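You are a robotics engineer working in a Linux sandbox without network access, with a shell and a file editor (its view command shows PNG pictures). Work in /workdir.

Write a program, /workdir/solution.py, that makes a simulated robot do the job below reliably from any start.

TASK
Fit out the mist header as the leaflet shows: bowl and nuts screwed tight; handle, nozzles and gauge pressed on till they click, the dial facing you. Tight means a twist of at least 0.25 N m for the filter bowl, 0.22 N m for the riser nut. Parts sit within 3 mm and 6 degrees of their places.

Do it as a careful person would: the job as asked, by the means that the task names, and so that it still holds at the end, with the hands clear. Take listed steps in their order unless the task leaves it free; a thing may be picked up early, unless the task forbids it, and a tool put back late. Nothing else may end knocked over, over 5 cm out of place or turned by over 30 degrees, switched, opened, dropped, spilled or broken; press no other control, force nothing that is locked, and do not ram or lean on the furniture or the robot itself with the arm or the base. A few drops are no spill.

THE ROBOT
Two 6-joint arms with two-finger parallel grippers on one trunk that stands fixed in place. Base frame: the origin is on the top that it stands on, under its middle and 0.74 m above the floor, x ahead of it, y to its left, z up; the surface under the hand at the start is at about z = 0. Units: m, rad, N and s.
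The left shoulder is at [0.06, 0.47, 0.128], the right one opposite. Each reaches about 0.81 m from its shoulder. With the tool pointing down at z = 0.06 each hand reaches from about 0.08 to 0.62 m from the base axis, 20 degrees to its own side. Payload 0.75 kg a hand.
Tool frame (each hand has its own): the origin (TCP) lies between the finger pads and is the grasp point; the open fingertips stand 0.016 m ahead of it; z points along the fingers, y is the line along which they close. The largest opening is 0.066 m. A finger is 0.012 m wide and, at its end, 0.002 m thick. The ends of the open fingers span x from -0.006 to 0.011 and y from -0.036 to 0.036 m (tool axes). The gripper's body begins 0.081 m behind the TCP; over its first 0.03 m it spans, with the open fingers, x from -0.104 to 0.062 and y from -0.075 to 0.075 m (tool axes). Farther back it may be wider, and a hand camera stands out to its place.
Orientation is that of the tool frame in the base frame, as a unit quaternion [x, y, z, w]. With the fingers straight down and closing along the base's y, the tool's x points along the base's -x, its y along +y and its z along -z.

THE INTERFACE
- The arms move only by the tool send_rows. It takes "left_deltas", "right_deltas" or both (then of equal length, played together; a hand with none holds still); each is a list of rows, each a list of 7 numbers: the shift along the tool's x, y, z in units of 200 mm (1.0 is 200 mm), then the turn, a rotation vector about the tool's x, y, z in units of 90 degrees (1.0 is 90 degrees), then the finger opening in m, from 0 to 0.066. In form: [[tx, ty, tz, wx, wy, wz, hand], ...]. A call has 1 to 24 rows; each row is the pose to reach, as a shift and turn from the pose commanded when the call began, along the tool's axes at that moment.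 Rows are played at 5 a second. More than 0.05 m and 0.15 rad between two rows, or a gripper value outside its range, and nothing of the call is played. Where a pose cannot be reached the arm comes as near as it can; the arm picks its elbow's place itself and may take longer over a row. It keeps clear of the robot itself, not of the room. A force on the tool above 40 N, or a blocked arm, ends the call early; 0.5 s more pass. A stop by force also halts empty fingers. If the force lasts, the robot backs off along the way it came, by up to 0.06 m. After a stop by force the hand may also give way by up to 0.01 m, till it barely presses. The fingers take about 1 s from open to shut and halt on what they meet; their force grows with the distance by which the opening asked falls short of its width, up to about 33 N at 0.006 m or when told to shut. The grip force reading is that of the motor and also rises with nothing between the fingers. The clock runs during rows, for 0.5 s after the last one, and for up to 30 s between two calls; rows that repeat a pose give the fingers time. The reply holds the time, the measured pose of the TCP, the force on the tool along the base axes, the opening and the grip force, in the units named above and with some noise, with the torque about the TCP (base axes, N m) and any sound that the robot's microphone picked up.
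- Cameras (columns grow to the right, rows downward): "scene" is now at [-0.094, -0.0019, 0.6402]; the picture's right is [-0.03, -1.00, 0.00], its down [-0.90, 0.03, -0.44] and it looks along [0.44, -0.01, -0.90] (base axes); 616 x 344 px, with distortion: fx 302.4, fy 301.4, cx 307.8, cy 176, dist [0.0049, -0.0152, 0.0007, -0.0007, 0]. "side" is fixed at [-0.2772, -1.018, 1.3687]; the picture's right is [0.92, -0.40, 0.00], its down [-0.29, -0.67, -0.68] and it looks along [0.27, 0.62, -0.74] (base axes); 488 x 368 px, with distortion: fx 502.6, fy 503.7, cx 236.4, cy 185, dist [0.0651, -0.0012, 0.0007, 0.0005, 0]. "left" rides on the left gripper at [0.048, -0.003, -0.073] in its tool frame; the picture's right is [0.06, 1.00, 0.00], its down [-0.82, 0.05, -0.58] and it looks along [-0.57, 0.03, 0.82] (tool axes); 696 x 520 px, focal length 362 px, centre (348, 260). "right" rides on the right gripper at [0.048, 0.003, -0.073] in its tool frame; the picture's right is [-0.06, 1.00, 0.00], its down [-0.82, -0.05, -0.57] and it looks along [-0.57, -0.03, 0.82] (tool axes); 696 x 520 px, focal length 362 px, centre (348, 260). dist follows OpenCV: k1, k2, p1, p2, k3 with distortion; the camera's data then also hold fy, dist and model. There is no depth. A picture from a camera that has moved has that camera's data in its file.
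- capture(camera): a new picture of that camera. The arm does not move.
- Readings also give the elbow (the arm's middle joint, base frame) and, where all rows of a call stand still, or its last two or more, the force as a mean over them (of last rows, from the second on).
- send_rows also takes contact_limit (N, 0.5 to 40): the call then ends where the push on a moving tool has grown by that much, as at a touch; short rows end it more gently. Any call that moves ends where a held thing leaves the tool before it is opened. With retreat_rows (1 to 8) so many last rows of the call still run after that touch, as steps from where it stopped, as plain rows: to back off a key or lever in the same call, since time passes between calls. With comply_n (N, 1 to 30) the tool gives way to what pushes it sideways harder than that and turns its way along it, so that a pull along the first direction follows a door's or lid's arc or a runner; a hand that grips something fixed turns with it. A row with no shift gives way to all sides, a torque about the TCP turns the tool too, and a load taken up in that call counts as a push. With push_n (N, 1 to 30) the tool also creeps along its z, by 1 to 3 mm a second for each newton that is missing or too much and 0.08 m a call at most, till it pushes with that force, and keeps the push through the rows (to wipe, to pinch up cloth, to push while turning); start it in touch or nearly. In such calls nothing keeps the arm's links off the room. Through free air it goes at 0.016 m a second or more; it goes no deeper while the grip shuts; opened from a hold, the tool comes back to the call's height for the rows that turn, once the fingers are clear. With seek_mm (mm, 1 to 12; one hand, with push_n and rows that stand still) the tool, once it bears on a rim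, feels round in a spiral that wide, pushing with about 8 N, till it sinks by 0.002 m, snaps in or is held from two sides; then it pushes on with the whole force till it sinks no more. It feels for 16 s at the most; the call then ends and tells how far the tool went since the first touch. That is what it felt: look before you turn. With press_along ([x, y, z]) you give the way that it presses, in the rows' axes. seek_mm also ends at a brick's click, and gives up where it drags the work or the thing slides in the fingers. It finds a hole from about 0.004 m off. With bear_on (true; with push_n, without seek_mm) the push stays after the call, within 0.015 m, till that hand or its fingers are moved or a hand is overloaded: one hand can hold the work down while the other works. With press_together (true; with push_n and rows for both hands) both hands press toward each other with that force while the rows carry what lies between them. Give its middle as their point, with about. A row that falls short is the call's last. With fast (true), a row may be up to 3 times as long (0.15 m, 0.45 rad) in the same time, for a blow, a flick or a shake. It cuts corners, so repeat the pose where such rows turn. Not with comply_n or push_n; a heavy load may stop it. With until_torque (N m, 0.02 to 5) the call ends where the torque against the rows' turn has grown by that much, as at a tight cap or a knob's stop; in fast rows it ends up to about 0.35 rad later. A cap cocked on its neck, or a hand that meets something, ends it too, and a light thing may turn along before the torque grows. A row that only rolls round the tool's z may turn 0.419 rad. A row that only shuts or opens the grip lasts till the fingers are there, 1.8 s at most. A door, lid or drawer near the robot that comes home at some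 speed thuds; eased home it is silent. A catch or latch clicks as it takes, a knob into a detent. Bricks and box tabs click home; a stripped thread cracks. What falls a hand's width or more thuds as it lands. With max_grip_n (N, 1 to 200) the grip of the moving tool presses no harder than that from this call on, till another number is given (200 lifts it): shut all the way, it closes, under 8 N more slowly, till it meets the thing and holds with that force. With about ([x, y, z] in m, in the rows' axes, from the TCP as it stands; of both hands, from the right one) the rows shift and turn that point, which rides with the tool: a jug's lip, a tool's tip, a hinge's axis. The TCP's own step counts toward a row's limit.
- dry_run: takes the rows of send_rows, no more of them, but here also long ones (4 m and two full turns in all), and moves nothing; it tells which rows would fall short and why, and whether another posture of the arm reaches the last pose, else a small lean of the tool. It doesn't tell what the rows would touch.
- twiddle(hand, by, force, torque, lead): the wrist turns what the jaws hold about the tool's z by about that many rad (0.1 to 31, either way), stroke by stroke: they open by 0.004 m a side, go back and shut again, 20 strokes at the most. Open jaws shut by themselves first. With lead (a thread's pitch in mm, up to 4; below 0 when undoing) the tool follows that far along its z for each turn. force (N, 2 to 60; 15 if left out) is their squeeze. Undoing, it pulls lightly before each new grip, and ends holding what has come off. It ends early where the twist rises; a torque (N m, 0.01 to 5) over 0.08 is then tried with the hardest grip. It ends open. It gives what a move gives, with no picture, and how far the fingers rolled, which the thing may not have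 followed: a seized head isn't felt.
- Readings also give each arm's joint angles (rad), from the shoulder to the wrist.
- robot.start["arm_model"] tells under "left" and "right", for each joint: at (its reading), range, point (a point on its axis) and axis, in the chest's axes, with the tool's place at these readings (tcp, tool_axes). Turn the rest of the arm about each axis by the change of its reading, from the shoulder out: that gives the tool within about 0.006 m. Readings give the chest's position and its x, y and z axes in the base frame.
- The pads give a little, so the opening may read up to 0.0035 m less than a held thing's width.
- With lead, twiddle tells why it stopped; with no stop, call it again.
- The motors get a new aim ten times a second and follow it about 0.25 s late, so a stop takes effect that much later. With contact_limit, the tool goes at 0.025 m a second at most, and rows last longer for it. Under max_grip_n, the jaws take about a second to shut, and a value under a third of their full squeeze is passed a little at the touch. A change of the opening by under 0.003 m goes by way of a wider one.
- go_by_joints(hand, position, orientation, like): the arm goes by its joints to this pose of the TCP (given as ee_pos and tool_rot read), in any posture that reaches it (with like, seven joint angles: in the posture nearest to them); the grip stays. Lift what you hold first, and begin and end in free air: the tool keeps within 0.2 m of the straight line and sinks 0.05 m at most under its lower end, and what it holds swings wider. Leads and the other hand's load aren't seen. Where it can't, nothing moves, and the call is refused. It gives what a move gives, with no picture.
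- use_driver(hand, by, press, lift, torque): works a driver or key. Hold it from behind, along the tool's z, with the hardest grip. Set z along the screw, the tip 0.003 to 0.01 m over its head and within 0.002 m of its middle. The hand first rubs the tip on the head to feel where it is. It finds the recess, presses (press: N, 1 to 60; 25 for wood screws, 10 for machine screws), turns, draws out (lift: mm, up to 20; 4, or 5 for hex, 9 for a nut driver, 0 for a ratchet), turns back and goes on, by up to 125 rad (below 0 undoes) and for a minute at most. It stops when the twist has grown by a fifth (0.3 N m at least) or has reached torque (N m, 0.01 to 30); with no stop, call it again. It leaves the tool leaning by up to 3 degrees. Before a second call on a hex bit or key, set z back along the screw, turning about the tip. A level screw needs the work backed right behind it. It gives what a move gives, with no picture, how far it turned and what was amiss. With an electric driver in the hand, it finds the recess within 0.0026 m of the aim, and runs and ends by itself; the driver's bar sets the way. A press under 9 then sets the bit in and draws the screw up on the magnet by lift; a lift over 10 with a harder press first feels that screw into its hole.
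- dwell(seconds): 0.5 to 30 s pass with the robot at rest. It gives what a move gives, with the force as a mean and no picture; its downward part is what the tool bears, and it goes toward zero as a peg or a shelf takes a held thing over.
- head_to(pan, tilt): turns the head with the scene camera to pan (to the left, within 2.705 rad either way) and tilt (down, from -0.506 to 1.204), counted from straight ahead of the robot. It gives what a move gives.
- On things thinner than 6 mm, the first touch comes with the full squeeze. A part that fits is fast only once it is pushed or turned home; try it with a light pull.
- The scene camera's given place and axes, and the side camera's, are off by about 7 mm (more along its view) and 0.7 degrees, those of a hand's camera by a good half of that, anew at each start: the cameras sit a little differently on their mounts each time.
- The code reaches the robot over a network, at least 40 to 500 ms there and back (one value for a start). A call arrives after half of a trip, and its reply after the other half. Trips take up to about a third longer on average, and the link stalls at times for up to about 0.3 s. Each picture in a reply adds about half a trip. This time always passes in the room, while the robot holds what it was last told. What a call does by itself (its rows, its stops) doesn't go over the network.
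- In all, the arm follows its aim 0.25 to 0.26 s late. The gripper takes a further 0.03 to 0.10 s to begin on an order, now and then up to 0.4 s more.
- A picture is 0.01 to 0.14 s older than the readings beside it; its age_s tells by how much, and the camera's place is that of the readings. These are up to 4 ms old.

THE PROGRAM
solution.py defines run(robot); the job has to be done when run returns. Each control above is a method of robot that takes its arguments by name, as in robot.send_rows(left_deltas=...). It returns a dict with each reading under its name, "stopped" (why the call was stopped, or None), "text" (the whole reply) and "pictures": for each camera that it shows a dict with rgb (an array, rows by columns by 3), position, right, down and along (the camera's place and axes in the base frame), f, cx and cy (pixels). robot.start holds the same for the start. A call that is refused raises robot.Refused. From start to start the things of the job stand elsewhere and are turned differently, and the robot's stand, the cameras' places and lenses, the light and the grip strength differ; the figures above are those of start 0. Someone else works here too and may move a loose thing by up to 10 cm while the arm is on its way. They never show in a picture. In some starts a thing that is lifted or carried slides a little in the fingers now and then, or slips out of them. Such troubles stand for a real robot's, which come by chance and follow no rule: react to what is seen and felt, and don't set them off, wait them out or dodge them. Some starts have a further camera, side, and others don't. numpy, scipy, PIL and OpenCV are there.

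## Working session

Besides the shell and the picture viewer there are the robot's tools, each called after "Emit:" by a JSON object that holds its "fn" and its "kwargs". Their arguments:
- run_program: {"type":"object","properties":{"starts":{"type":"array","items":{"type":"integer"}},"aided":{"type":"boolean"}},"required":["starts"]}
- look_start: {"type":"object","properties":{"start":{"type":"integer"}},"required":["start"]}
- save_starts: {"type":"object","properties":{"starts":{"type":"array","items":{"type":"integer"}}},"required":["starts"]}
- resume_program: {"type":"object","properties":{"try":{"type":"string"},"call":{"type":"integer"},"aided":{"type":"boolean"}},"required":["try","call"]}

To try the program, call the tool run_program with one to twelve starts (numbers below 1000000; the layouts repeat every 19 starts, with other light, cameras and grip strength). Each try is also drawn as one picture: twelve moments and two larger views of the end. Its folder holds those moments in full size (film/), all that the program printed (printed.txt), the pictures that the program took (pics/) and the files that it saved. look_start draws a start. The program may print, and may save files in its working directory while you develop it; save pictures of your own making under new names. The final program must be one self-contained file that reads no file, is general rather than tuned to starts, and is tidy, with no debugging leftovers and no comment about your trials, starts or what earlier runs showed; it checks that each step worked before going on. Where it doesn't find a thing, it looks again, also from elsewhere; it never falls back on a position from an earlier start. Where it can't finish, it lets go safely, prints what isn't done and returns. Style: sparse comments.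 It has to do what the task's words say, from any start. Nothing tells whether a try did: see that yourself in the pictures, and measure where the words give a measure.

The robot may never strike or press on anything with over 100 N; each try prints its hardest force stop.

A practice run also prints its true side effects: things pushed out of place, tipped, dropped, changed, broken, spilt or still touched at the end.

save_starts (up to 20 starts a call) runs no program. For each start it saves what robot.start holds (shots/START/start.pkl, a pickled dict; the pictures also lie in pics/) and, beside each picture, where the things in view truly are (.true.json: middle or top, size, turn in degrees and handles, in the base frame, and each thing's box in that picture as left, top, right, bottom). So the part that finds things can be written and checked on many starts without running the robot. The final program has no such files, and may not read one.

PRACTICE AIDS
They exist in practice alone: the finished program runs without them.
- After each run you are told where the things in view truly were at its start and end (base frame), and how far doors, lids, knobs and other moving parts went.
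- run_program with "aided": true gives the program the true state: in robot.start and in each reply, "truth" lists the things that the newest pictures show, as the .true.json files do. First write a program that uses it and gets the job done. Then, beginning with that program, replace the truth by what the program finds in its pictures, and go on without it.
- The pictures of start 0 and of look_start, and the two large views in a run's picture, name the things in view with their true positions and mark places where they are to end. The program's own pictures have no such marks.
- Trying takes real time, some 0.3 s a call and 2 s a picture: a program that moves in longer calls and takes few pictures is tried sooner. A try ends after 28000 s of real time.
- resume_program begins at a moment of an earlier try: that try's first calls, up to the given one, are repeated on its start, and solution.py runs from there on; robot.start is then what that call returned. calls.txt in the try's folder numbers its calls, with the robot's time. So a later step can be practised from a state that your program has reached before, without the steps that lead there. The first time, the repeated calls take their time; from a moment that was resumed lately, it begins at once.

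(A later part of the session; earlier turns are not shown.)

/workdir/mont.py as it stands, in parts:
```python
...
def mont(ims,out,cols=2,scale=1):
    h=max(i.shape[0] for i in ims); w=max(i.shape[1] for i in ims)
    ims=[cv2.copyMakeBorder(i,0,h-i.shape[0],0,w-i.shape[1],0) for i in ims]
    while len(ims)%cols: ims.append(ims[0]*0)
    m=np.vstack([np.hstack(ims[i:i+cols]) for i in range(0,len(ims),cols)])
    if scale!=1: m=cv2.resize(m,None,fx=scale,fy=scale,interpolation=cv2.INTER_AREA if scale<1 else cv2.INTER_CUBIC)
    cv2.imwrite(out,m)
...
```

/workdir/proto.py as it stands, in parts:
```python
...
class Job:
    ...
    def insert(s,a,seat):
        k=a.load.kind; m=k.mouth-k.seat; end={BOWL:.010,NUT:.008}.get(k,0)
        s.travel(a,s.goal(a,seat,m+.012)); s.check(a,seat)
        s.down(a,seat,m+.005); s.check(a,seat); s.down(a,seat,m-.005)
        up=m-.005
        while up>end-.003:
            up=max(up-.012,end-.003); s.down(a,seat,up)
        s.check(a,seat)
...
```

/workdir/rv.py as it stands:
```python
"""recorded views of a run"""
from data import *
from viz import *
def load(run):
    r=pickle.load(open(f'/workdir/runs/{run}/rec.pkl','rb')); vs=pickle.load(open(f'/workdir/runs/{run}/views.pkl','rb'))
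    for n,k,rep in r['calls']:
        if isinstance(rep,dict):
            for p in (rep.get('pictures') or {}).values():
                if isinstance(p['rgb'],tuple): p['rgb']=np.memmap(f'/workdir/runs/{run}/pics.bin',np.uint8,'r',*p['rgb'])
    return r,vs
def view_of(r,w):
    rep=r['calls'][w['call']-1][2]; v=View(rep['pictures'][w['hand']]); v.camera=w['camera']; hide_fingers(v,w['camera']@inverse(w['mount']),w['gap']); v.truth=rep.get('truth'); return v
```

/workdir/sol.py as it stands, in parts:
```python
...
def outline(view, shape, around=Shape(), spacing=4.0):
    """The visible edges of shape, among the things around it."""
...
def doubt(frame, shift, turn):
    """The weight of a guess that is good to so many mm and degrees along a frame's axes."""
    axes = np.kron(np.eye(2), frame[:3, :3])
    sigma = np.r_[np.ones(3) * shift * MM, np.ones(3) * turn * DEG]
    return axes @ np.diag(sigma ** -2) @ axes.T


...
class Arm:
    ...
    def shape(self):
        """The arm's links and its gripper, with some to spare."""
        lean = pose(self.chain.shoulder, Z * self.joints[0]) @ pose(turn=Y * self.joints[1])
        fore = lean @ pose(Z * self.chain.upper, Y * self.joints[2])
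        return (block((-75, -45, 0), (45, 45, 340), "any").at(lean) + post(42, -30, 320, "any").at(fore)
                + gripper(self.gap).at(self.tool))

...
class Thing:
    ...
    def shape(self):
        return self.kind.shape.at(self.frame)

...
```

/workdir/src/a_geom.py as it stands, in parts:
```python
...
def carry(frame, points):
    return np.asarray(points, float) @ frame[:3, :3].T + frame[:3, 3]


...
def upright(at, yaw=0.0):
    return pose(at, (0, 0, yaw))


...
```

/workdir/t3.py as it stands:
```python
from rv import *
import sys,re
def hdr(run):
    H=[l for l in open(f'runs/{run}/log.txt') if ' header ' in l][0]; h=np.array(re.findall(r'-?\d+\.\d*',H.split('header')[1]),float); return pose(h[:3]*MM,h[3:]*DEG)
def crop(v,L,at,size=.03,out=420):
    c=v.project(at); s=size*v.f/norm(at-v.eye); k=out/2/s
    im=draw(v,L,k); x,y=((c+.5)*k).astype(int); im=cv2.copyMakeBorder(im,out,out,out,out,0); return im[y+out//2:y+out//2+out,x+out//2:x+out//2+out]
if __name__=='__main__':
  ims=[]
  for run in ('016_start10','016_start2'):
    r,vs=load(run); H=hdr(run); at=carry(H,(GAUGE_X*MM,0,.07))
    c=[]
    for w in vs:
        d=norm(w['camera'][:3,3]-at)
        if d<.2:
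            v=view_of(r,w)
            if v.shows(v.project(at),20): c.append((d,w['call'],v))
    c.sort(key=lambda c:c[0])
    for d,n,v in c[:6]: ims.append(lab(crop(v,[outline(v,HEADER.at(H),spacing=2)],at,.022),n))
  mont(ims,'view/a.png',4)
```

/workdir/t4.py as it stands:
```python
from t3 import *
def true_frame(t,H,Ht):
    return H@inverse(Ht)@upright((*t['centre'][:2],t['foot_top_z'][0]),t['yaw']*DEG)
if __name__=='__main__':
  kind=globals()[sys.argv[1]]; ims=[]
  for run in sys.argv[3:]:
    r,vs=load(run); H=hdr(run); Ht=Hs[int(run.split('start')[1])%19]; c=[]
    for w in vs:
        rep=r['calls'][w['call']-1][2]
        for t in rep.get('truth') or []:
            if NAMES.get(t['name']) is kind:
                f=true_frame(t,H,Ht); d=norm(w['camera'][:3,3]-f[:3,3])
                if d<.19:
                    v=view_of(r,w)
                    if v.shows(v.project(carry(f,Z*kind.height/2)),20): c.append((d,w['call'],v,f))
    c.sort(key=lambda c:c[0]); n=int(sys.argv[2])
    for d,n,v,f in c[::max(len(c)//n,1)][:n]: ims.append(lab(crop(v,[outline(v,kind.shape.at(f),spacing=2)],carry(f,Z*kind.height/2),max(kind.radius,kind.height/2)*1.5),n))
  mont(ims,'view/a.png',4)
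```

Emit:
{"fn": "run_program", "kwargs": {"starts": [58,60,62,64,65,66,68,70,71,73], "aided": true}}

```text
start 58: the program ran to its end; ended at 631 s after 308 calls; force stops 0; side effects: none; picture: runs/019_start58/film.png
truly, at the start (base frame, m): filter seal middle [0.285, 0.44, 0.021], turned -78.0 degrees; filter screen middle [0.282, 0.322, 0.039], turned -128.0 degrees; riser middle [0.174, 0.069, 0.056], turned -115.0 degrees; riser middle [0.155, 0.028, 0.056], turned -115.0 degrees; riser middle [0.137, -0.013, 0.056], turned -115.0 degrees; valve handle middle [0.195, 0.225, 0.01], turned -156.0 degrees; filter bowl middle [0.41, 0.405, 0.043], turned 96.0 degrees; pressure gauge middle [0.509, -0.093, 0.04], turned -135.0 degrees; riser nut middle [0.343, -0.391, 0.01], turned 62.0 degrees; mist nozzle middle [0.4, -0.234, 0.016], turned 73.0 degrees; riser nut middle [0.017, -0.107, 0.01], turned 98.0 degrees; mist nozzle middle [0.402, 0.035, 0.016], turned -59.0 degrees; riser nut middle [0.247, -0.139, 0.01], turned 28.0 degrees; mist nozzle middle [0.121, -0.274, 0.016], turned -179.0 degrees; fittings block middle [0.17, 0.06, 0.011], turned -115.0 degrees; leaflet middle [0.574, 0.177, 0.133], turned -87.0 degrees
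truly, at the end (base frame, m): filter seal middle [0.34, 0.206, 0.066], turned -109.0 degrees; filter screen middle [0.34, 0.205, 0.103], turned -115.0 degrees; riser middle [0.34, 0.049, 0.114], turned -26.0 degrees; riser middle [0.34, -0.021, 0.114], turned -175.0 degrees; riser middle [0.34, -0.089, 0.114], turned -179.0 degrees; valve handle middle [0.195, 0.225, 0.01], turned -156.0 degrees; filter bowl middle [0.34, 0.205, 0.111], turned 134.0 degrees; pressure gauge middle [0.509, -0.093, 0.04], turned -135.0 degrees; riser nut middle [0.343, -0.391, 0.01], turned 62.0 degrees; mist nozzle middle [0.4, -0.234, 0.016], turned 73.0 degrees; riser nut middle [0.017, -0.107, 0.01], turned 98.0 degrees; mist nozzle middle [0.402, 0.035, 0.016], turned -59.0 degrees; riser nut middle [0.247, -0.139, 0.01], turned 28.0 degrees; mist nozzle middle [0.121, -0.274, 0.016], turned -179.0 degrees; seal rest middle [0.288, 0.446, 0.009], turned -78.0 degrees
trouble at call 260 the nut isn't where it was
trouble at call 266 the nut isn't where it was
trouble at call 272 the nut isn't where it was
trouble at call 278 the nut isn't where it was
trouble at call 284 the nut isn't where it was
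trouble at call 290 the nut isn't where it was
trouble at call 296 the nut isn't where it was
trouble at call 302 the nut isn't where it was
Stopped: the nut isn't where it was. Not fitted: 3 nut, 3 nozzle, 1 handle, 1 gauge.

start 60: the program ran to its end; ended at 471 s after 216 calls; force stops 0; side effects: none; picture: runs/019_start60/film.png
truly, at the start (base frame, m): filter seal middle [0.312, 0.457, 0.021], turned -71.0 degrees; filter screen middle [0.5, 0.545, 0.039], turned -97.0 degrees; riser middle [0.336, 0.011, 0.056], turned -90.0 degrees; riser middle [0.335, -0.034, 0.056], turned -90.0 degrees; riser middle [0.335, -0.079, 0.056], turned -90.0 degrees; valve handle middle [0.541, 0.183, 0.01], turned -113.0 degrees; filter bowl middle [0.162, 0.163, 0.043], turned -168.0 degrees; pressure gauge middle [0.289, 0.28, 0.04], turned -101.0 degrees; riser nut middle [0.262, 0.183, 0.01], turned 115.0 degrees; mist nozzle middle [0.336, -0.151, 0.016], turned 12.0 degrees; riser nut middle [0.279, -0.169, 0.01], turned 36.0 degrees; mist nozzle middle [0.321, -0.271, 0.016], turned 128.0 degrees; riser nut middle [0.241, -0.014, 0.01], turned -177.0 degrees; mist nozzle middle [0.547, 0.067, 0.016], turned 7.0 degrees; fittings block middle [0.336, 0.001, 0.011], turned -90.0 degrees; seal rest middle [0.312, 0.457, 0.009], turned -71.0 degrees
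truly, at the end (base frame, m): filter seal middle [0.441, 0.255, 0.067], turned -119.0 degrees; filter screen middle [0.5, 0.545, 0.039], turned -97.0 degrees; riser middle [0.336, 0.011, 0.056], turned -90.0 degrees; riser middle [0.335, -0.034, 0.056], turned -90.0 degrees; riser middle [0.335, -0.079, 0.056], turned -90.0 degrees; valve handle middle [0.541, 0.183, 0.01], turned -113.0 degrees; filter bowl middle [0.162, 0.163, 0.043], turned -168.0 degrees; pressure gauge middle [0.289, 0.28, 0.04], turned -101.0 degrees; riser nut middle [0.262, 0.183, 0.01], turned 115.0 degrees; mist nozzle middle [0.336, -0.151, 0.016], turned 12.0 degrees; riser nut middle [0.279, -0.169, 0.01], turned 36.0 degrees; mist nozzle middle [0.321, -0.271, 0.016], turned 128.0 degrees; riser nut middle [0.241, -0.014, 0.01], turned -177.0 degrees; mist nozzle middle [0.547, 0.067, 0.016], turned 7.0 degrees; seal rest middle [0.312, 0.46, 0.009], turned -71.0 degrees
trouble at call 46 the seal slipped out of the fingers
trouble at call 100 no seal was found
trouble at call 155 no seal was found
trouble at call 210 no seal was found
Stopped: no seal was found. Not fitted: 1 seal, 1 screen, 1 bowl, 3 riser, 3 nut, 3 nozzle, 1 handle, 1 gauge.

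start 62: the program ran to its end; ended at 665 s after 343 calls; force stops 0; side effects: none; picture: runs/019_start62/film.png
truly, at the start (base frame, m): filter seal middle [0.262, 0.232, 0.021], turned -93.0 degrees; filter screen middle [0.247, 0.127, 0.039], turned 100.0 degrees; riser middle [0.278, -0.205, 0.056], turned -74.0 degrees; riser middle [0.29, -0.248, 0.056], turned -74.0 degrees; riser middle [0.302, -0.292, 0.056], turned -74.0 degrees; valve handle middle [0.158, 0.239, 0.01], turned -54.0 degrees; filter bowl middle [0.256, -0.019, 0.043], turned 170.0 degrees; pressure gauge middle [0.138, 0.008, 0.04], turned -163.0 degrees; riser nut middle [0.261, -0.408, 0.01], turned -44.0 degrees; mist nozzle middle [0.117, -0.267, 0.016], turned 81.0 degrees; riser nut middle [0.467, -0.366, 0.01], turned -133.0 degrees; mist nozzle middle [0.47, -0.25, 0.016], turned 38.0 degrees; riser nut middle [0.123, -0.13, 0.01], turned -105.0 degrees; mist nozzle middle [0.388, -0.397, 0.016], turned 148.0 degrees; fittings block middle [0.28, -0.215, 0.011], turned -74.0 degrees; seal rest middle [0.262, 0.232, 0.009], turned -93.0 degrees
truly, at the end (base frame, m): filter seal middle [0.39, 0.056, 0.066], turned -80.0 degrees; filter screen middle [0.39, 0.056, 0.103], turned 145.0 degrees; riser middle [0.389, -0.17, 0.114], turned -149.0 degrees; riser middle [0.39, -0.239, 0.114], turned -164.0 degrees; riser middle [0.39, -0.1, 0.114], turned -134.0 degrees; valve handle middle [0.158, 0.239, 0.01], turned -54.0 degrees; filter bowl middle [0.39, 0.055, 0.111], turned 178.0 degrees; pressure gauge middle [0.138, 0.008, 0.04], turned -163.0 degrees; riser nut middle [0.261, -0.408, 0.01], turned -44.0 degrees; mist nozzle middle [0.117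, -0.267, 0.016], turned 81.0 degrees; riser nut middle [0.467, -0.366, 0.01], turned -133.0 degrees; mist nozzle middle [0.47, -0.25, 0.016], turned 38.0 degrees; riser nut middle [0.123, -0.13, 0.01], turned -105.0 degrees; mist nozzle middle [0.388, -0.397, 0.016], turned 148.0 degrees; seal rest middle [0.261, 0.233, 0.009], turned -93.0 degrees; fittings block middle [0.279, -0.216, 0.011], turned -74.0 degrees
trouble at call 271 the nut isn't where it was
trouble at call 277 the nut isn't where it was
trouble at call 288 the nut isn't where it was
trouble at call 294 the nut isn't where it was
trouble at call 305 the nut isn't where it was
trouble at call 316 the nut isn't where it was
trouble at call 327 the nut isn't where it was
trouble at call 338 the nut isn't where it was
Stopped: the nut isn't where it was. Not fitted: 3 nut, 3 nozzle, 1 handle, 1 gauge.

start 64: the program ran to its end; ended at 266 s after 137 calls; force stops 0; side effects: none; picture: runs/019_start64/film.png
truly, at the start (base frame, m): filter seal middle [0.061, 0.277, 0.021], turned -101.0 degrees; filter screen middle [0.329, 0.395, 0.039], turned -22.0 degrees; riser middle [0.155, -0.005, 0.056], turned -90.0 degrees; riser middle [0.155, -0.05, 0.056], turned -90.0 degrees; riser middle [0.155, -0.095, 0.056], turned -90.0 degrees; valve handle middle [0.385, 0.256, 0.01], turned 114.0 degrees; filter bowl middle [0.364, 0.151, 0.043], turned 70.0 degrees; pressure gauge middle [0.005, -0.118, 0.04], turned 119.0 degrees; riser nut middle [0.226, -0.048, 0.01], turned -89.0 degrees; mist nozzle middle [0.197, -0.211, 0.016], turned -71.0 degrees; riser nut middle [0.355, -0.331, 0.01], turned -50.0 degrees; mist nozzle middle [0.079, 0.024, 0.016], turned -110.0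 degrees; riser nut middle [0.277, -0.197, 0.01], turned -50.0 degrees; mist nozzle middle [0.337, -0.168, 0.016], turned -44.0 degrees; leaflet middle [0.541, 0.213, 0.133], turned -90.0 degrees; fittings block middle [0.155, -0.015, 0.011], turned -90.0 degrees
truly, at the end (base frame, m): filter seal middle [0.29, 0.206, 0.067], turned -56.0 degrees; filter screen middle [0.29, 0.205, 0.103], turned -23.0 degrees; riser middle [0.155, -0.005, 0.056], turned -90.0 degrees; riser middle [0.155, -0.05, 0.056], turned -90.0 degrees; riser middle [0.155, -0.095, 0.056], turned -90.0 degrees; valve handle middle [0.385, 0.256, 0.01], turned 114.0 degrees; filter bowl middle [0.364, 0.151, 0.043], turned 70.0 degrees; pressure gauge middle [0.005, -0.118, 0.04], turned 119.0 degrees; riser nut middle [0.226, -0.048, 0.01], turned -89.0 degrees; mist nozzle middle [0.197, -0.211, 0.016], turned -71.0 degrees; riser nut middle [0.355, -0.331, 0.01], turned -50.0 degrees; mist nozzle middle [0.079, 0.024, 0.016], turned -110.0 degrees; riser nut middle [0.277, -0.197, 0.01], turned -50.0 degrees; mist nozzle middle [0.337, -0.168, 0.016], turned -44.0 degrees; seal rest middle [0.061, 0.277, 0.009], turned -101.0 degrees
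trouble at call 83 the bowl isn't where it was
trouble at call 89 the bowl isn't where it was
trouble at call 95 the bowl isn't where it was
trouble at call 107 the bowl isn't where it was
trouble at call 113 the bowl isn't where it was
trouble at call 119 the bowl isn't where it was
trouble at call 125 the bowl isn't where it was
trouble at call 131 the bowl isn't where it was
Stopped: the bowl isn't where it was. Not fitted: 1 bowl, 3 riser, 3 nut, 3 nozzle, 1 handle, 1 gauge.

start 65: the program ran to its end; ended at 1130 s after 553 calls; force stops 0; side effects: none; picture: runs/019_start65/film.png
truly, at the start (base frame, m): filter seal middle [0.182, 0.34, 0.021], turned -96.0 degrees; filter screen middle [0.219, 0.117, 0.039], turned 32.0 degrees; riser middle [0.213, -0.054, 0.056], turned -77.0 degrees; riser middle [0.224, -0.097, 0.056], turned -77.0 degrees; riser middle [0.234, -0.141, 0.056], turned -77.0 degrees; valve handle middle [0.41, 0.11, 0.01], turned -108.0 degrees; filter bowl middle [0.238, 0.194, 0.043], turned 88.0 degrees; pressure gauge middle [0.434, -0.053, 0.04], turned 71.0 degrees; riser nut middle [0.076, -0.178, 0.01], turned -150.0 degrees; mist nozzle middle [0.216, -0.387, 0.016], turned -1.0 degrees; riser nut middle [0.444, -0.372, 0.01], turned -151.0 degrees; mist nozzle middle [0.132, -0.24, 0.016], turned -92.0 degrees; riser nut middle [0.374, -0.236, 0.01], turned -108.0 degrees; mist nozzle middle [0.433, -0.279, 0.016], turned -45.0 degrees; fittings block middle [0.215, -0.063, 0.011], turned -77.0 degrees; leaflet middle [0.587, -0.033, 0.133], turned -94.0 degrees
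truly, at the end (base frame, m): filter seal middle [0.34, 0.155, 0.066], turned -112.0 degrees; filter screen middle [0.34, 0.156, 0.103], turned 90.0 degrees; riser middle [0.34, 0.0, 0.114], turned -62.0 degrees; riser middle [0.34, -0.14, 0.113], turned -153.0 degrees; riser middle [0.34, -0.07, 0.113], turned -108.0 degrees; valve handle middle [0.082, 0.203, 0.01], turned -90.0 degrees; filter bowl middle [0.34, 0.155, 0.111], turned 111.0 degrees; pressure gauge middle [0.434, -0.053, 0.04], turned 71.0 degrees; riser nut middle [0.34, -0.14, 0.078], turned 123.0 degrees; mist nozzle middle [0.216, -0.387, 0.016], turned -1.0 degrees; riser nut middle [0.34, -0.07, 0.078], turned -177.0 degrees; mist nozzle middle [0.132, -0.24, 0.016], turned -92.0 degrees; riser nut middle [0.374, -0.236, 0.01], turned -108.0 degrees; mist nozzle middle [0.433, -0.279, 0.016], turned -45.0 degrees; seal rest middle [0.182, 0.34, 0.009], turned -96.0 degrees
trouble at call 281 the nut isn't where it was
trouble at call 292 the nut isn't where it was
trouble at call 298 the nut isn't where it was
trouble at call 491 the nut isn't where it was
trouble at call 497 the nut isn't where it was
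trouble at call 508 the nut isn't where it was
trouble at call 514 the nut isn't where it was
trouble at call 520 the nut isn't where it was
trouble at call 526 the nut isn't where it was
trouble at call 537 the nut isn't where it was
trouble at call 548 the nut isn't where it was
Stopped: the nut isn't where it was. Not fitted: 1 nut, 3 nozzle, 1 handle, 1 gauge.

start 66: the program ran to its end; ended at 972 s after 520 calls; force stops 0; side effects: none; picture: runs/019_start66/film.png
truly, at the start (base frame, m): filter seal middle [0.282, 0.226, 0.021], turned -56.0 degrees; filter screen middle [0.164, 0.231, 0.039], turned -144.0 degrees; riser middle [0.335, -0.102, 0.056], turned -87.0 degrees; riser middle [0.338, -0.147, 0.056], turned -87.0 degrees; riser middle [0.34, -0.192, 0.056], turned -87.0 degrees; valve handle middle [0.542, 0.117, 0.01], turned -97.0 degrees; filter bowl middle [0.228, 0.12, 0.043], turned 126.0 degrees; pressure gauge middle [0.146, -0.049, 0.04], turned -45.0 degrees; riser nut middle [0.447, -0.33, 0.01], turned 135.0 degrees; mist nozzle middle [0.425, -0.275, 0.016], turned 92.0 degrees; riser nut middle [0.527, -0.045, 0.01], turned 151.0 degrees; mist nozzle middle [0.16, -0.267, 0.016], turned -116.0 degrees; riser nut middle [0.212, -0.17, 0.01], turned -9.0 degrees; mist nozzle middle [0.387, -0.407, 0.016], turned 167.0 degrees; seal rest middle [0.282, 0.226, 0.009], turned -56.0 degrees; fittings block middle [0.336, -0.112, 0.011], turned -87.0 degrees
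truly, at the end (base frame, m): filter seal middle [0.439, 0.105, 0.066], turned -28.0 degrees; filter screen middle [0.44, 0.105, 0.103], turned -84.0 degrees; riser middle [0.44, -0.05, 0.114], turned -90.0 degrees; riser middle [0.44, -0.19, 0.113], turned -148.0 degrees; riser middle [0.44, -0.121, 0.113], turned -132.0 degrees; valve handle middle [0.542, 0.117, 0.01], turned -97.0 degrees; filter bowl middle [0.44, 0.105, 0.111], turned 150.0 degrees; pressure gauge middle [0.146, -0.049, 0.04], turned -45.0 degrees; riser nut middle [0.44, -0.19, 0.078], turned 139.0 degrees; mist nozzle middle [0.425, -0.275, 0.016], turned 92.0 degrees; riser nut middle [0.527, -0.045, 0.01], turned 151.0 degrees; mist nozzle middle [0.16, -0.267, 0.016], turned -116.0 degrees; riser nut middle [0.44, -0.12, 0.078], turned -80.0 degrees; mist nozzle middle [0.387, -0.407, 0.016], turned 167.0 degrees; seal rest middle [0.282, 0.225, 0.009], turned -56.0 degrees
trouble at call 360 the nut isn't where it was
trouble at call 460 the nut isn't where it was
trouble at call 472 the nut isn't where it was
trouble at call 478 the nut isn't where it was
trouble at call 484 the nut isn't where it was
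trouble at call 490 the nut isn't where it was
trouble at call 502 the nut isn't where it was
trouble at call 508 the nut isn't where it was
trouble at call 514 the nut isn't where it was
Stopped: the nut isn't where it was. Not fitted: 1 nut, 3 nozzle, 1 handle, 1 gauge.

start 68: the program ran to its end; ended at 1722 s after 1112 calls; force stops 0; side effects: none; picture: runs/019_start68/film.png
truly, at the start (base frame, m): filter seal middle [0.328, 0.458, 0.021], turned -69.0 degrees; filter screen middle [0.612, 0.478, 0.039], turned 88.0 degrees; riser middle [0.305, 0.045, 0.056], turned -90.0 degrees; riser middle [0.305, 0.0, 0.056], turned -90.0 degrees; riser middle [0.305, -0.045, 0.056], turned -90.0 degrees; valve handle middle [0.44, 0.47, 0.01], turned 160.0 degrees; filter bowl middle [0.308, 0.331, 0.043], turned 2.0 degrees; pressure gauge middle [0.152, 0.081, 0.04], turned 89.0 degrees; riser nut middle [0.46, -0.179, 0.01], turned 37.0 degrees; mist nozzle middle [0.227, -0.169, 0.016], turned 123.0 degrees; riser nut middle [0.222, 0.132, 0.01], turned -72.0 degrees; mist nozzle middle [0.347, -0.121, 0.016], turned 37.0 degrees; riser nut middle [0.379, -0.319, 0.01], turned -110.0 degrees; mist nozzle middle [0.362, 0.0, 0.016], turned -2.0 degrees; fittings block middle [0.305, 0.035, 0.011], turned -90.0 degrees; leaflet middle [0.656, 0.132, 0.133], turned -96.0 degrees
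truly, at the end (base frame, m): filter seal middle [0.441, 0.255, 0.066], turned -147.0 degrees; filter screen middle [0.441, 0.254, 0.103], turned 87.0 degrees; riser middle [0.44, 0.101, 0.113], turned -2.0 degrees; riser middle [0.44, 0.03, 0.113], turned -61.0 degrees; riser middle [0.44, -0.04, 0.113], turned -152.0 degrees; valve handle middle [0.44, 0.34, 0.076], turned 90.0 degrees; filter bowl middle [0.44, 0.255, 0.111], turned 25.0 degrees; pressure gauge middle [0.44, 0.175, 0.1], turned -90.0 degrees; riser nut middle [0.44, -0.04, 0.078], turned 94.0 degrees; mist nozzle middle [0.44, -0.04, 0.167], turned -162.0 degrees; riser nut middle [0.44, 0.1, 0.078], turned 154.0 degrees; mist nozzle middle [0.44, 0.03, 0.167], turned -37.0 degrees; riser nut middle [0.44, 0.03, 0.078], turned -56.0 degrees; mist nozzle middle [0.439, 0.1, 0.167], turned -134.0 degrees; seal rest middle [0.329, 0.456, 0.009], turned -69.0 degrees
trouble at call 86 the bowl isn't where it was
trouble at call 887 the nozzle isn't where it was
trouble at call 902 the nozzle isn't where it was
trouble at call 914 the nozzle isn't where it was
trouble at call 1003 the nozzle isn't in the fingers as it should be
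All parts are fitted.

start 70: the program ran to its end; ended at 1225 s after 649 calls; force stops 0; side effects: none; picture: runs/019_start70/film.png
truly, at the start (base frame, m): filter seal middle [0.307, 0.442, 0.021], turned -107.0 degrees; filter screen middle [0.458, 0.261, 0.039], turned -53.0 degrees; riser middle [0.177, 0.074, 0.056], turned -74.0 degrees; riser middle [0.189, 0.031, 0.056], turned -74.0 degrees; riser middle [0.201, -0.012, 0.056], turned -74.0 degrees; valve handle middle [0.105, 0.33, 0.01], turned -57.0 degrees; filter bowl middle [0.172, 0.237, 0.043], turned -82.0 degrees; pressure gauge middle [0.334, 0.271, 0.04], turned 133.0 degrees; riser nut middle [0.354, -0.137, 0.01], turned -30.0 degrees; mist nozzle middle [0.138, -0.076, 0.016], turned 133.0 degrees; riser nut middle [0.4, -0.21, 0.01], turned -159.0 degrees; mist nozzle middle [0.197, -0.148, 0.016], turned -148.0 degrees; riser nut middle [0.38, -0.331, 0.01], turned 170.0 degrees; mist nozzle middle [0.191, -0.094, 0.016], turned 155.0 degrees; seal rest middle [0.307, 0.442, 0.009], turned -107.0 degrees; fittings block middle [0.179, 0.065, 0.011], turned -74.0 degrees
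truly, at the end (base frame, m): filter seal middle [0.39, 0.255, 0.066], turned -151.0 degrees; filter screen middle [0.389, 0.255, 0.103], turned -96.0 degrees; riser middle [0.391, 0.03, 0.113], turned -30.0 degrees; riser middle [0.389, 0.1, 0.114], turned -13.0 degrees; riser middle [0.39, -0.039, 0.113], turned -118.0 degrees; valve handle middle [0.105, 0.33, 0.01], turned -57.0 degrees; filter bowl middle [0.39, 0.255, 0.111], turned -27.0 degrees; pressure gauge middle [0.334, 0.271, 0.04], turned 133.0 degrees; riser nut middle [0.39, 0.03, 0.078], turned -174.0 degrees; mist nozzle middle [0.138, -0.076, 0.016], turned 133.0 degrees; riser nut middle [0.39, -0.04, 0.078], turned 176.0 degrees; mist nozzle middle [0.197, -0.148, 0.016], turned -148.0 degrees; riser nut middle [0.269, 0.007, 0.01], turned -176.0 degrees; mist nozzle middle [0.191, -0.094, 0.016], turned 155.0 degrees; seal rest middle [0.308, 0.442, 0.009], turned -106.0 degrees
trouble at call 559 the nut isn't where it was
trouble at call 571 the nut isn't where it was
trouble at call 583 the nut isn't where it was
trouble at call 595 the nut isn't where it was
trouble at call 607 the nut isn't where it was
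trouble at call 619 the nut isn't where it was
trouble at call 631 the nut isn't where it was
trouble at call 643 the nut isn't where it was
Stopped: the nut isn't where it was. Not fitted: 1 nut, 3 nozzle, 1 handle, 1 gauge.

start 71: the program ran to its end; ended at 1417 s after 858 calls; force stops 0; side effects: none; picture: runs/019_start71/film.png
truly, at the start (base frame, m): filter seal middle [0.227, 0.171, 0.021], turned -103.0 degrees; filter screen middle [0.376, 0.4, 0.039], turned 86.0 degrees; riser middle [0.304, -0.066, 0.056], turned -82.0 degrees; riser middle [0.31, -0.11, 0.056], turned -82.0 degrees; riser middle [0.316, -0.155, 0.056], turned -82.0 degrees; valve handle middle [0.449, 0.281, 0.01], turned -176.0 degrees; filter bowl middle [0.323, 0.09, 0.043], turned -29.0 degrees; pressure gauge middle [0.206, -0.215, 0.04], turned -20.0 degrees; riser nut middle [0.265, -0.403, 0.01], turned -144.0 degrees; mist nozzle middle [0.382, -0.113, 0.016], turned 157.0 degrees; riser nut middle [0.144, -0.043, 0.01], turned -107.0 degrees; mist nozzle middle [0.519, -0.007, 0.016], turned -121.0 degrees; riser nut middle [0.105, -0.172, 0.01], turned -101.0 degrees; mist nozzle middle [0.504, -0.406, 0.016], turned 55.0 degrees; fittings block middle [0.305, -0.075, 0.011], turned -82.0 degrees; seal rest middle [0.227, 0.171, 0.009], turned -103.0 degrees
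truly, at the end (base frame, m): filter seal middle [0.441, 0.105, 0.066], turned -89.0 degrees; filter screen middle [0.44, 0.104, 0.103], turned 102.0 degrees; riser middle [0.44, -0.051, 0.113], turned -82.0 degrees; riser middle [0.44, -0.189, 0.113], turned -144.0 degrees; riser middle [0.44, -0.12, 0.113], turned -113.0 degrees; valve handle middle [0.44, 0.19, 0.076], turned 90.0 degrees; filter bowl middle [0.44, 0.105, 0.111], turned -35.0 degrees; pressure gauge middle [0.44, 0.025, 0.1], turned -90.0 degrees; riser nut middle [0.44, -0.05, 0.078], turned 57.0 degrees; mist nozzle middle [0.44, -0.051, 0.167], turned -128.0 degrees; riser nut middle [0.44, -0.12, 0.078], turned 136.0 degrees; mist nozzle middle [0.44, -0.121, 0.167], turned 43.0 degrees; riser nut middle [0.44, -0.19, 0.078], turned 172.0 degrees; mist nozzle middle [0.44, -0.19, 0.167], turned 55.0 degrees
trouble at call 645 the nozzle isn't where it was
All parts are fitted.

start 73: the program ran to its end; ended at 1621 s after 902 calls; force stops 0; side effects: none; picture: runs/019_start73/film.png
truly, at the start (base frame, m): filter seal middle [0.324, 0.36, 0.021], turned -85.0 degrees; filter screen middle [0.47, 0.138, 0.039], turned -162.0 degrees; riser middle [0.255, 0.01, 0.056], turned -86.0 degrees; riser middle [0.258, -0.035, 0.056], turned -86.0 degrees; riser middle [0.261, -0.08, 0.056], turned -86.0 degrees; valve handle middle [0.11, 0.05, 0.01], turned -151.0 degrees; filter bowl middle [0.249, 0.198, 0.043], turned 20.0 degrees; pressure gauge middle [0.334, 0.214, 0.04], turned 179.0 degrees; riser nut middle [0.108, -0.159, 0.01], turned 151.0 degrees; mist nozzle middle [0.292, -0.242, 0.016], turned 34.0 degrees; riser nut middle [0.254, -0.144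, 0.01], turned 86.0 degrees; mist nozzle middle [0.183, -0.345, 0.016], turned -26.0 degrees; riser nut middle [0.507, -0.245, 0.01], turned -96.0 degrees; mist nozzle middle [0.175, -0.056, 0.016], turned 67.0 degrees; fittings block middle [0.256, 0.0, 0.011], turned -86.0 degrees; seal rest middle [0.324, 0.36, 0.009], turned -85.0 degrees
truly, at the end (base frame, m): filter seal middle [0.39, 0.155, 0.066], turned -101.0 degrees; filter screen middle [0.389, 0.155, 0.103], turned -117.0 degrees; riser middle [0.39, 0.0, 0.113], turned -58.0 degrees; riser middle [0.39, -0.14, 0.113], turned -163.0 degrees; riser middle [0.389, -0.07, 0.113], turned -153.0 degrees; valve handle middle [0.39, 0.24, 0.076], turned 90.0 degrees; filter bowl middle [0.39, 0.155, 0.111], turned 43.0 degrees; pressure gauge middle [0.39, 0.075, 0.1], turned -90.0 degrees; riser nut middle [0.39, 0.0, 0.078], turned 168.0 degrees; mist nozzle middle [0.389, -0.07, 0.167], turned -11.0 degrees; riser nut middle [0.39, -0.14, 0.078], turned -83.0 degrees; mist nozzle middle [0.39, 0.0, 0.167], turned -161.0 degrees; riser nut middle [0.39, -0.07, 0.078], turned -55.0 degrees; mist nozzle middle [0.39, -0.141, 0.167], turned -17.0 degrees; seal rest middle [0.328, 0.362, 0.009], turned -85.0 degrees
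trouble at call 85 the bowl isn't where it was
All parts are fitted.
```

```bash
cd /workdir; grep -n -B5 -m2 "TROUBLE" runs/019_start58/log.txt | cut -c1-180; echo; grep -n -B4 -m2 "TROUBLE" runs/019_start64/log.txt | cut -c1-180; echo; grep -n -B14 -A6 -m1 "TROUBLE" runs/019_start60/log.txt | cut -c1-220; for s in 58 60 62 64 65 66 68 70 71 73; do grep -h -E "thud|slid|left the|heard" runs/019_start$s/log.txt | grep -v -E "heard: snap|heard: click" | cut -c1-200; done
```

```text
108-[257 466] self True 0.86/405 [ 0.1  0.1 -0.   0.1 -0.1  0. ]
109-[257 466] confirm riser 1.00/193 [ 0.5 -0.3 -1.2 -0.2  0.3  0. ] TRUE [340. -21.] z66 tilt0 yaw-175.0
110-[257 466] === MOVE nut right x 190 from [ 241.9 -140.5    0. ] to False tilt -0 yaw -105
111-[260 482] check nut False kept 0.36/51 [0. 0. 0. 0. 0. 0.] [ 241.9 -140.5    0. ]
112-[260 482] found nut(242,-140) missing []
113:[260 482] !!! TROUBLE the nut isn't where it was
114-[263 488] === MOVE nut right x 190 from [ 334.4 -389.    -0. ] to False tilt -0 yaw -165
115-[266 503] check nut False kept 0.38/53 [0. 0. 0. 0. 0. 0.] [ 334.4 -389.    -0. ]
116-[266 503] found nut(336,-393) missing []
117:[266 503] !!! TROUBLE the nut isn't where it was

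40-[80 156] confirm screen 0.98/242 [-0.3  0.   0.1  0.   0.5 -0. ] TRUE [290. 205.] z64 tilt0 yaw-23.0
41-[80 156] === MOVE bowl left x -105 from [370.9 159.6   0.1] to False tilt -0 yaw 180
42-[83 160] check bowl False kept 0.38/138 [0. 0. 0. 0. 0. 0.] [370.9 159.6   0.1]
43-[83 160] found bowl(371,161) missing []
44:[83 160] !!! TROUBLE the bowl isn't where it was
45-[86 165] === MOVE bowl left x -105 from [371.3 160.9   0.1] to False tilt -0 yaw 105
46-[89 172] check bowl False kept 0.37/133 [0. 0. 0. 0. 0. 0.] [371.3 160.9   0.1]
47-[89 172] found bowl(372,161) missing []
48:[89 172] !!! TROUBLE the bowl isn't where it was

3-[9 16] mount True 0.97/171 [-7.8 -6.7 -0.   0.1  0.2  0.2]
4-[13 30] self True 0.82/587 [ 7.2  3.7  1.3 -0.4  0.5  3.1]
5-[16 36] self True 0.80/406 [ 1.6 -0.1 -0.2 -0.2  0.3 -0. ]
6-[19 42] self True 0.83/454 [ 1.7 -0.   0.1  0.1  0.   0. ]
7-[19 42] mount True 0.97/170 [-0.9  0.2 -6.6  0.1  0.2 -0.1]
8-[25 59] self True 0.91/257 [ 5.8  4.1  2.6  0.2  0.4 -1. ]
9-[28 65] self True 0.90/542 [ 0.  -0.2 -0.1 -0.   0.4  0. ]
10-[28 65] check riser False kept 1.00/70 [0. 0. 0. 0. 0. 0.] [341.6  15.3   8. ]
11-[31 71] self True 0.92/294 [-0.4 -0.3  0.  -0.2  0.   0. ]
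12-[31 71] === MOVE seal left x -105 from [318.3 467.4  18. ] to False tilt -0 yaw 180
13-[40 94] check seal True kept 0.80/285 [ 0.   0.6 -0.   0.   0.  -0. ] [319.5 460.   17.9]
14-[41 95]   settle [-0.8  0.3  3.6] > [-0.2  0.1 -0.6] 1 elbow 2.20
15-[45 99] load True 0.73/251 0.74/253 [-0.7  0.1  0.2  0.  -0.6  0. ] gap 51.2 TRUE [313. 456.] z48 tilt0 yaw-74.0 is [321.  459.   47.4]
16-[46 104]   < send_rows {} stopped in row 16 (left hand): the held thing left the tool; the commanded pose is now the measured one ['stopped in row 16 (left hand): the held thing left the tool; the commanded pose is no
17:[46 104] !!! TROUBLE the seal slipped out of the fingers
18-[93 204] check nut False kept 0.35/31 [0. 0. 0. 0. 0. 0.] [245.4 -14.3   0. ]
19-[100 220] !!! TROUBLE no seal was found
20-[112 240] check nozzle False kept 0.93/14 [0. 0. 0. 0. 0. 0.] [552.2  69.8  -0.2]
21-[148 323] check nut False kept 0.42/37 [0. 0. 0. 0. 0. 0.] [245.9 -13.7   0.1]
22-[155 340] !!! TROUBLE no seal was found
23-[203 442] check nut False kept 0.39/34 [0. 0. 0. 0. 0. 0.] [245.2 -14.1   0.1]
[46 104]   < send_rows {} stopped in row 16 (left hand): the held thing left the tool; the commanded pose is now the measured one ['stopped in row 16 (left hand): the held thing left the tool; the com
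```

```bash
cd /workdir && grep -m1 "left the tool" runs/019_start60/log.txt | cut -c1-600; cat t5.py; python3 t5.py 019_start60 left 43 50; grep header runs/019_start60/log.txt; python3 - <<'E'
from t4 import *
r,vs=load('019_start60'); n,k,rep=r['calls'][45]; print(n,np.array(k['left_deltas'])[:,[0,1,2,6]]*[200,200,200,1000]); print(rep['text'])
E
python3 - <<'E'
import sys; sys.path.insert(0,'/workdir')
import os; os.chdir('/workdir')
from t4 import *
ims=[]
for run,n,kind,at in(('019_start58',260,NUT,(241.9,-140.5,0)),('019_start58',266,NUT,(334.4,-389,0)),('019_start64',83,BOWL,(370.9,159.6,0)),('019_start64',89,BOWL,(371.3,160.9,0))):
    r,vs=load(run); w=[w for w in vs if w['call']==n][0]; v=view_of(r,w); f=upright(np.array(at)*MM)
    x=fit(v,lambda fr:outline(v,kind.shape.at(fr),spacing=3),f,doubt(f,(6,6,.3),.2),search=20)
    ims.append(lab(crop(v,[outline(v,kind.shape.at(x.frame),spacing=3)],carry(f,Z*kind.height*.5),kind.height*.5+.02,500),'%s %d %.2f'%(run,n,x.share)))
mont(ims,'view/a.png',2)
E
```

```text
[46 104]   < send_rows {} stopped in row 16 (left hand): the held thing left the tool; the commanded pose is now the measured one ['stopped in row 16 (left hand): the held thing left the tool; the commanded pose is now the measured one']
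from rv import *
import sys
r,vs=load(sys.argv[1]); h=sys.argv[2]
for i in range(int(sys.argv[3]),int(sys.argv[4])):
    n,k,rep=r['calls'][i]
    if n=="capture": print(i+1,n); continue
    if not isinstance(rep,dict): print(i+1,n,rep); continue
    rows=k.get(h+'_deltas'); R=Rotation.from_quat(rep[h+'_tool_rot']).as_matrix()
    print(i+1,n[:6],len(rows) if rows else '', np.array(rows[-1][:3])*200 if rows else '', '%.3f'%(rows[-1][5]*np.pi/2) if rows else '','yaw %.3f'%yaw_of(R),np.array(rep[h+'_ee_pos'])*1e3,np.array(rep[h+'_force']),np.array(rep[h+'_ft_torque']),'%.1f'%(rep[h+'_finger_gap']*1e3),rep[h+'_finger_force'],rep['stopped'] or '')
44 send_r 4 [ -7.31  -0.5  -38.75] -0.000 yaw 3.080 [314.3 456.2  63.5] [ 0.1  0.3 -3.3] [-0.02 -0.04  0.  ] 51.2 28.3 
45 capture
46 send_r 16 [-136.12 -194.76  -35.91] 0.790 yaw 2.295 [439.3 256.  108.4] [-2.2  2.  -1.9] [-0.02 -0.07 -0.05] 2.0 0.0 stopped in row 16 (left hand): the held thing left the tool; the commanded pose is now the measured one
47 go_by_    yaw 2.295 [439.9 255.4 108.3] [ 1.4 -1.7 -0.3] [ 0.03 -0.04  0.03] 0.0 15.5 
48 send_r 1 [0. 0. 0.] 0.000 yaw 2.295 [438.5 256.3 108.6] [ 0.3 -0.4 -0.5] [0.06 0.04 0.03] 12.0 0.0 
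49 send_r 10 [  1.28   1.12 -88.33] -0.003 yaw 2.292 [438.5 256.2 189.2] [-0.5 -1.2 -3.5] [-0.03 -0.07  0.03] 12.0 0.0 
50 send_r 23 [ 358.91   -8.87 -102.95] -0.794 yaw 3.088 [193.8 517.5 300.2] [0.9 0.  2.2] [ 0.05 -0.07  0.02] 12.0 0.2 
[9 16] header [447.1 153.2   0.   -0.   -0.  -90.4]
send_rows [[  -1.24    0.46  -18.93    0.  ]
 [  -1.6     0.63  -38.1     0.  ]
 [  -1.93    0.78  -57.25    0.  ]
 [  -2.22    0.94  -76.38    0.  ]
 [ -23.46  -14.54  -77.35    0.  ]
 [ -43.66  -31.1   -80.83    0.  ]
 [ -62.78  -49.25  -83.06    0.  ]
 [ -80.38  -70.17  -84.04    0.  ]
 [ -96.38  -92.66  -83.78    0.  ]
 [-110.53 -116.86  -82.32    0.  ]
 [-122.78 -142.15  -79.68    0.  ]
 [-132.52 -169.5   -75.89    0.  ]
 [-139.95 -197.69  -70.99    0.  ]
 [-136.89 -194.6   -55.88    0.  ]
 [-136.5  -194.68  -45.9     0.  ]
 [-136.12 -194.76  -35.91    0.  ]]
time: 104.2
left_ee_pos: [0.4393, 0.256, 0.1084]
left_tool_rot: [0.411, 0.912, 0.007, -0.006]
left_force: [-2.2, 2.0, -1.9]
left_ft_torque: [-0.02, -0.07, -0.05]
left_finger_gap: 0.002
left_finger_force: 0.0
left_joint angles: [0.52, 0.321, 0.0, 1.541, -0.012, 1.297, -0.325]
left_elbow: [0.191, 0.395, 0.394]
right_ee_pos: [0.1976, -0.5274, 0.2994]
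right_tool_rot: [-0.009, 1.0, -0.007, 0.004]
right_force: [-0.8, 1.0, -1.4]
right_ft_torque: [-0.05, -0.04, -0.02]
right_finger_gap: 0.066
right_finger_force: 0.1
right_joint angles: [-0.382, -0.661, 0.0, 1.899, -0.009, 1.89, -0.403]
right_elbow: [-0.0671, -0.419, 0.4012]
left joints allow a turn about the tool's z of: [2.618, -3.316]
chest position: [0.0001, 0.0, 0.1281]
chest axes: [[1.0, 0.0, 0.0], [0.0, 1.0, 0.0], [0.0, 0.0, 1.0]]
head pan, tilt: [0.002, 1.052]
stopped in row 16 (left hand): the held thing left the tool; the commanded pose is now the measured one
```

View /workdir/view/a.png

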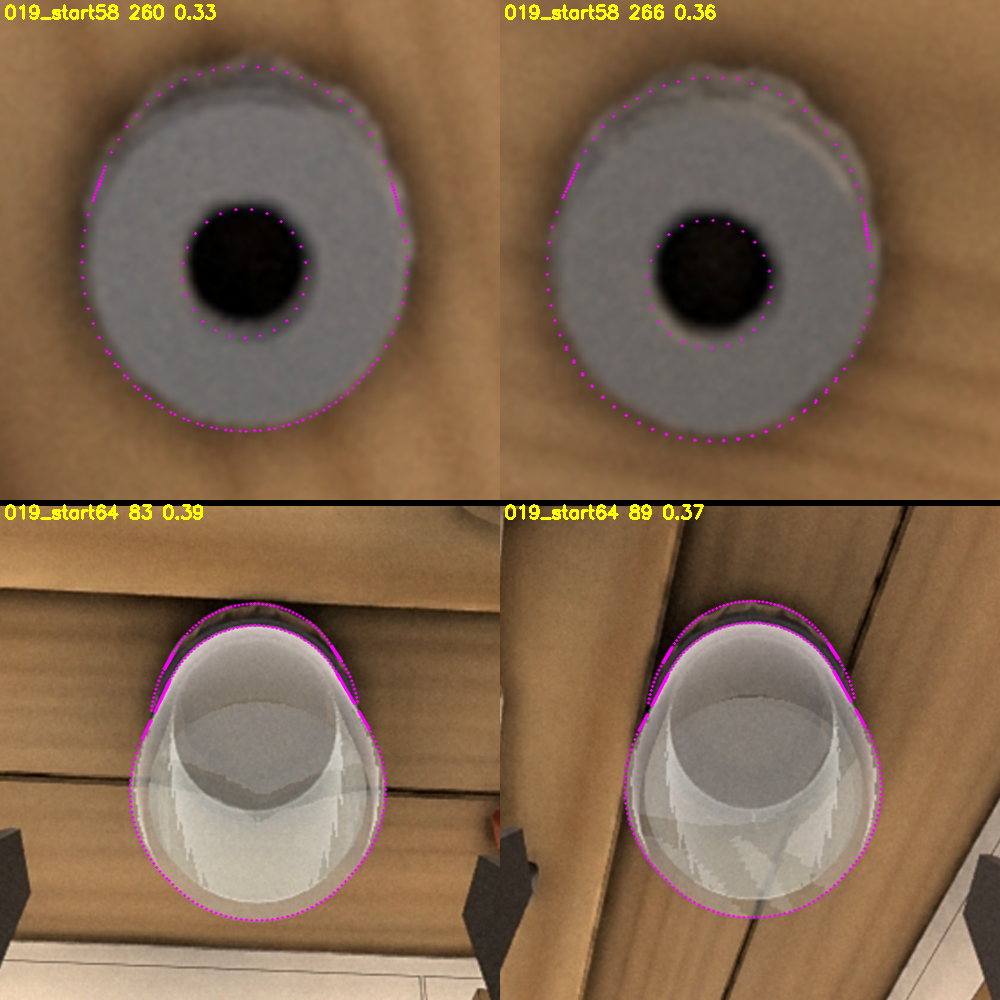

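```bash
cd /workdir && cat loads.py; python3 loads.py 019 | cut -c1-200; grep -h " load " runs/019*/log.txt | wc -l; grep -B12 -A14 "isn't in the fingers" runs/019_start68/log.txt | cut -c1-200
```

```text
import re,sys,glob,numpy as np
for f in sorted(sum([glob.glob(f'runs/{p}*/log.txt') for p in sys.argv[1:]],[])):
    kind=None; n=0; out=[]; first=True
    for l in open(f):
        if '=== MOVE' in l: kind=l.split('MOVE ')[1].split()[0]; first=True
        m=re.search(r'\[(\d+) \d+\] load (\w+) (\S+) (\S+) \[([^\]]*)\] gap (\S+)(.*tilt(\d+))?',l)
        if m:
            n+=first; d=np.array(m[5].split(),float)
            if abs(d).max()>1.6 or m[2]=='False' or int(m[8] or 0)>2: out.append(f'{kind}@{m[1]}{"*" if first else ""} {m[2][0]} {np.round(d).astype(int).tolist()} g{m[6]} t{m[8]}'.replace(', ',','))
            first=False
    print(f[5:-8],n,'picks:',' | '.join(out[:9]))
019_start58 6 picks: 
019_start60 1 picks: 
019_start62 6 picks: 
019_start64 2 picks: 
019_start65 9 picks: nut@316 T [0,0,-1,0,-3,0] g34.0 t0
019_start66 8 picks: 
019_start68 15 picks: nut@538 T [1,0,-2,0,-2,0] g34.1 t3 | nut@540 T [0,0,0,0,0,0] g34.1 t5 | nut@566 T [0,0,0,0,0,0] g34.1 t6 | nut@568 T [0,0,4,0,6,0] g34.1 t6 | nozzle@1003 F [0,0,0,0,0,0] g18.2 t1
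019_start70 9 picks: nut@379 T [3,0,2,0,-3,0] g34.1 t1 | nut@381 T [0,0,0,0,0,0] g34.1 t4
019_start71 17 picks: nozzle@44* T [0,0,-2,0,-1,0] g17.7 t0 | nozzle@722* T [-1,0,-6,1,-9,0] g17.7 t0 | nozzle@727 T [2,0,4,-1,8,0] g17.7 t9
019_start73 15 picks: seal@48* T [-3,0,2,0,2,0] g52.6 t1 | seal@53 T [0,0,0,0,0,0] g52.6 t3 | nut@399* T [0,0,-2,0,-12,0] g34.3 t0 | nut@403 T [0,0,0,0,0,0] g34.3 t13 | nut@405 T [0,0,0,0,0,0] g34.3 t
261
[979 1534]   press foot 150.6 [ 2.1 -0.9 12.3]
[980 1535]   press foot 150.5 [ 0.9  0.2 13.3]
[981 1536]   press foot 150.5 [-0.4  1.2 15.6]
[982 1537]   press foot 150.2 [-1.3  2.2 16.9]
[986 1540] self True 0.92/233 [-0.1  0.1  0.1 -0.  -0.2  0.1]
[986 1540] confirm nozzle 0.90/103 [-0.3  0.5  0.8  1.  -0.8 -0. ] TRUE [439. 100.] z151 tilt2 yaw-134.0
[986 1540] === MOVE nozzle left x 120 from [ 357.3 -115.8   -0.2] to False tilt 21 yaw 120
[993 1556] check nozzle True kept 0.93/127 [ 0.2 -0.1  0.8  0.   0.  -0. ] [ 357.4 -115.7    0.6]
[996 1558]   settle [-1.8  0.   3.3] > [0.1 0.2 2.3] 3 elbow 0.45
[1000 1563] load True 1.00/126 1.00/125 [-0.3 -0.  -0.1 -0.1 -0.4  0. ] gap 18.2 TRUE [ 344. -121.] z32 tilt0 yaw37.0 is [ 355.2 -116.4   32.5]
[1003 1569] self True 0.93/130 [ 0.3  0.7  0.3 -0.2  0.  -0.2]
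[1003 1569] load False 1.00/9 1.00/9 [0. 0. 0. 0. 0. 0.] gap 18.2 TRUE [439.  30.] z170 tilt1 yaw82.0 is [450.7  35.  170.3]
[1003 1569] !!! TROUBLE the nozzle isn't in the fingers as it should be
[1009 1582] load True 1.00/125 1.00/124 [-0.2  0.   0.1  0.  -0.1 -0. ] gap 18.0 TRUE [261. 267.] z13 tilt0 yaw160.0 is [274.7 273.3  14. ]
[1011 1584]   down [-0.6 -0.8  3.3] foot 0.3 [-4.4  1.5 16.3]
[1015 1588] === MOVE nozzle left x 120 from [275.9 271.1   0.1] to False tilt -14 yaw 135
[1021 1598] check nozzle True kept 0.82/89 [ 0.2 -0.2 -0.3  0.   0.   0. ] [275.7 270.8  -0.2]
[1022 1600]   settle [0.2 0.  3.9] > [-0.1 -0.1 -0.4] 1 elbow 1.89
[1026 1604] load True 0.89/54 0.89/55 [ 0.1 -0.  -0.2  0.1  0.3  0. ] gap 17.8 TRUE [263. 265.] z31 tilt0 yaw160.0 is [277.  270.1  30.8]
[1030 1616] self True 0.77/124 [-0.2  0.1  0.4  0.1  0.   0. ]
[1030 1616] load True 0.82/49 0.80/48 [ 0.  -0.  -0.1  0.1  0.1  0. ] gap 17.8 TRUE [440.  29.] z173 tilt0 yaw-35.0 is [452.3  34.2 173.1]
[1032 1617] self True 0.78/130 [ 0.2 -0.1 -0.2 -0.  -0.   0. ]
[1032 1617] load True 0.82/49 0.80/48 [-0.  -0.   0.   0.1  0.   0. ] gap 17.8 TRUE [440.  30.] z165 tilt0 yaw-35.0 is [451.7  34.9 165.4]
[1033 1619]   down [0.2 0.1 2.8] foot 159.3 [ 6.8 -7.8  3.7]
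[1034 1620]   press foot 159.2 [ 7.  -8.6  3.5]
[1035 1620]   press foot 158.2 [ 8.1 -6.9  4.3]
[1036 1621]   press foot 156.6 [0.3 0.1 7.1]
```

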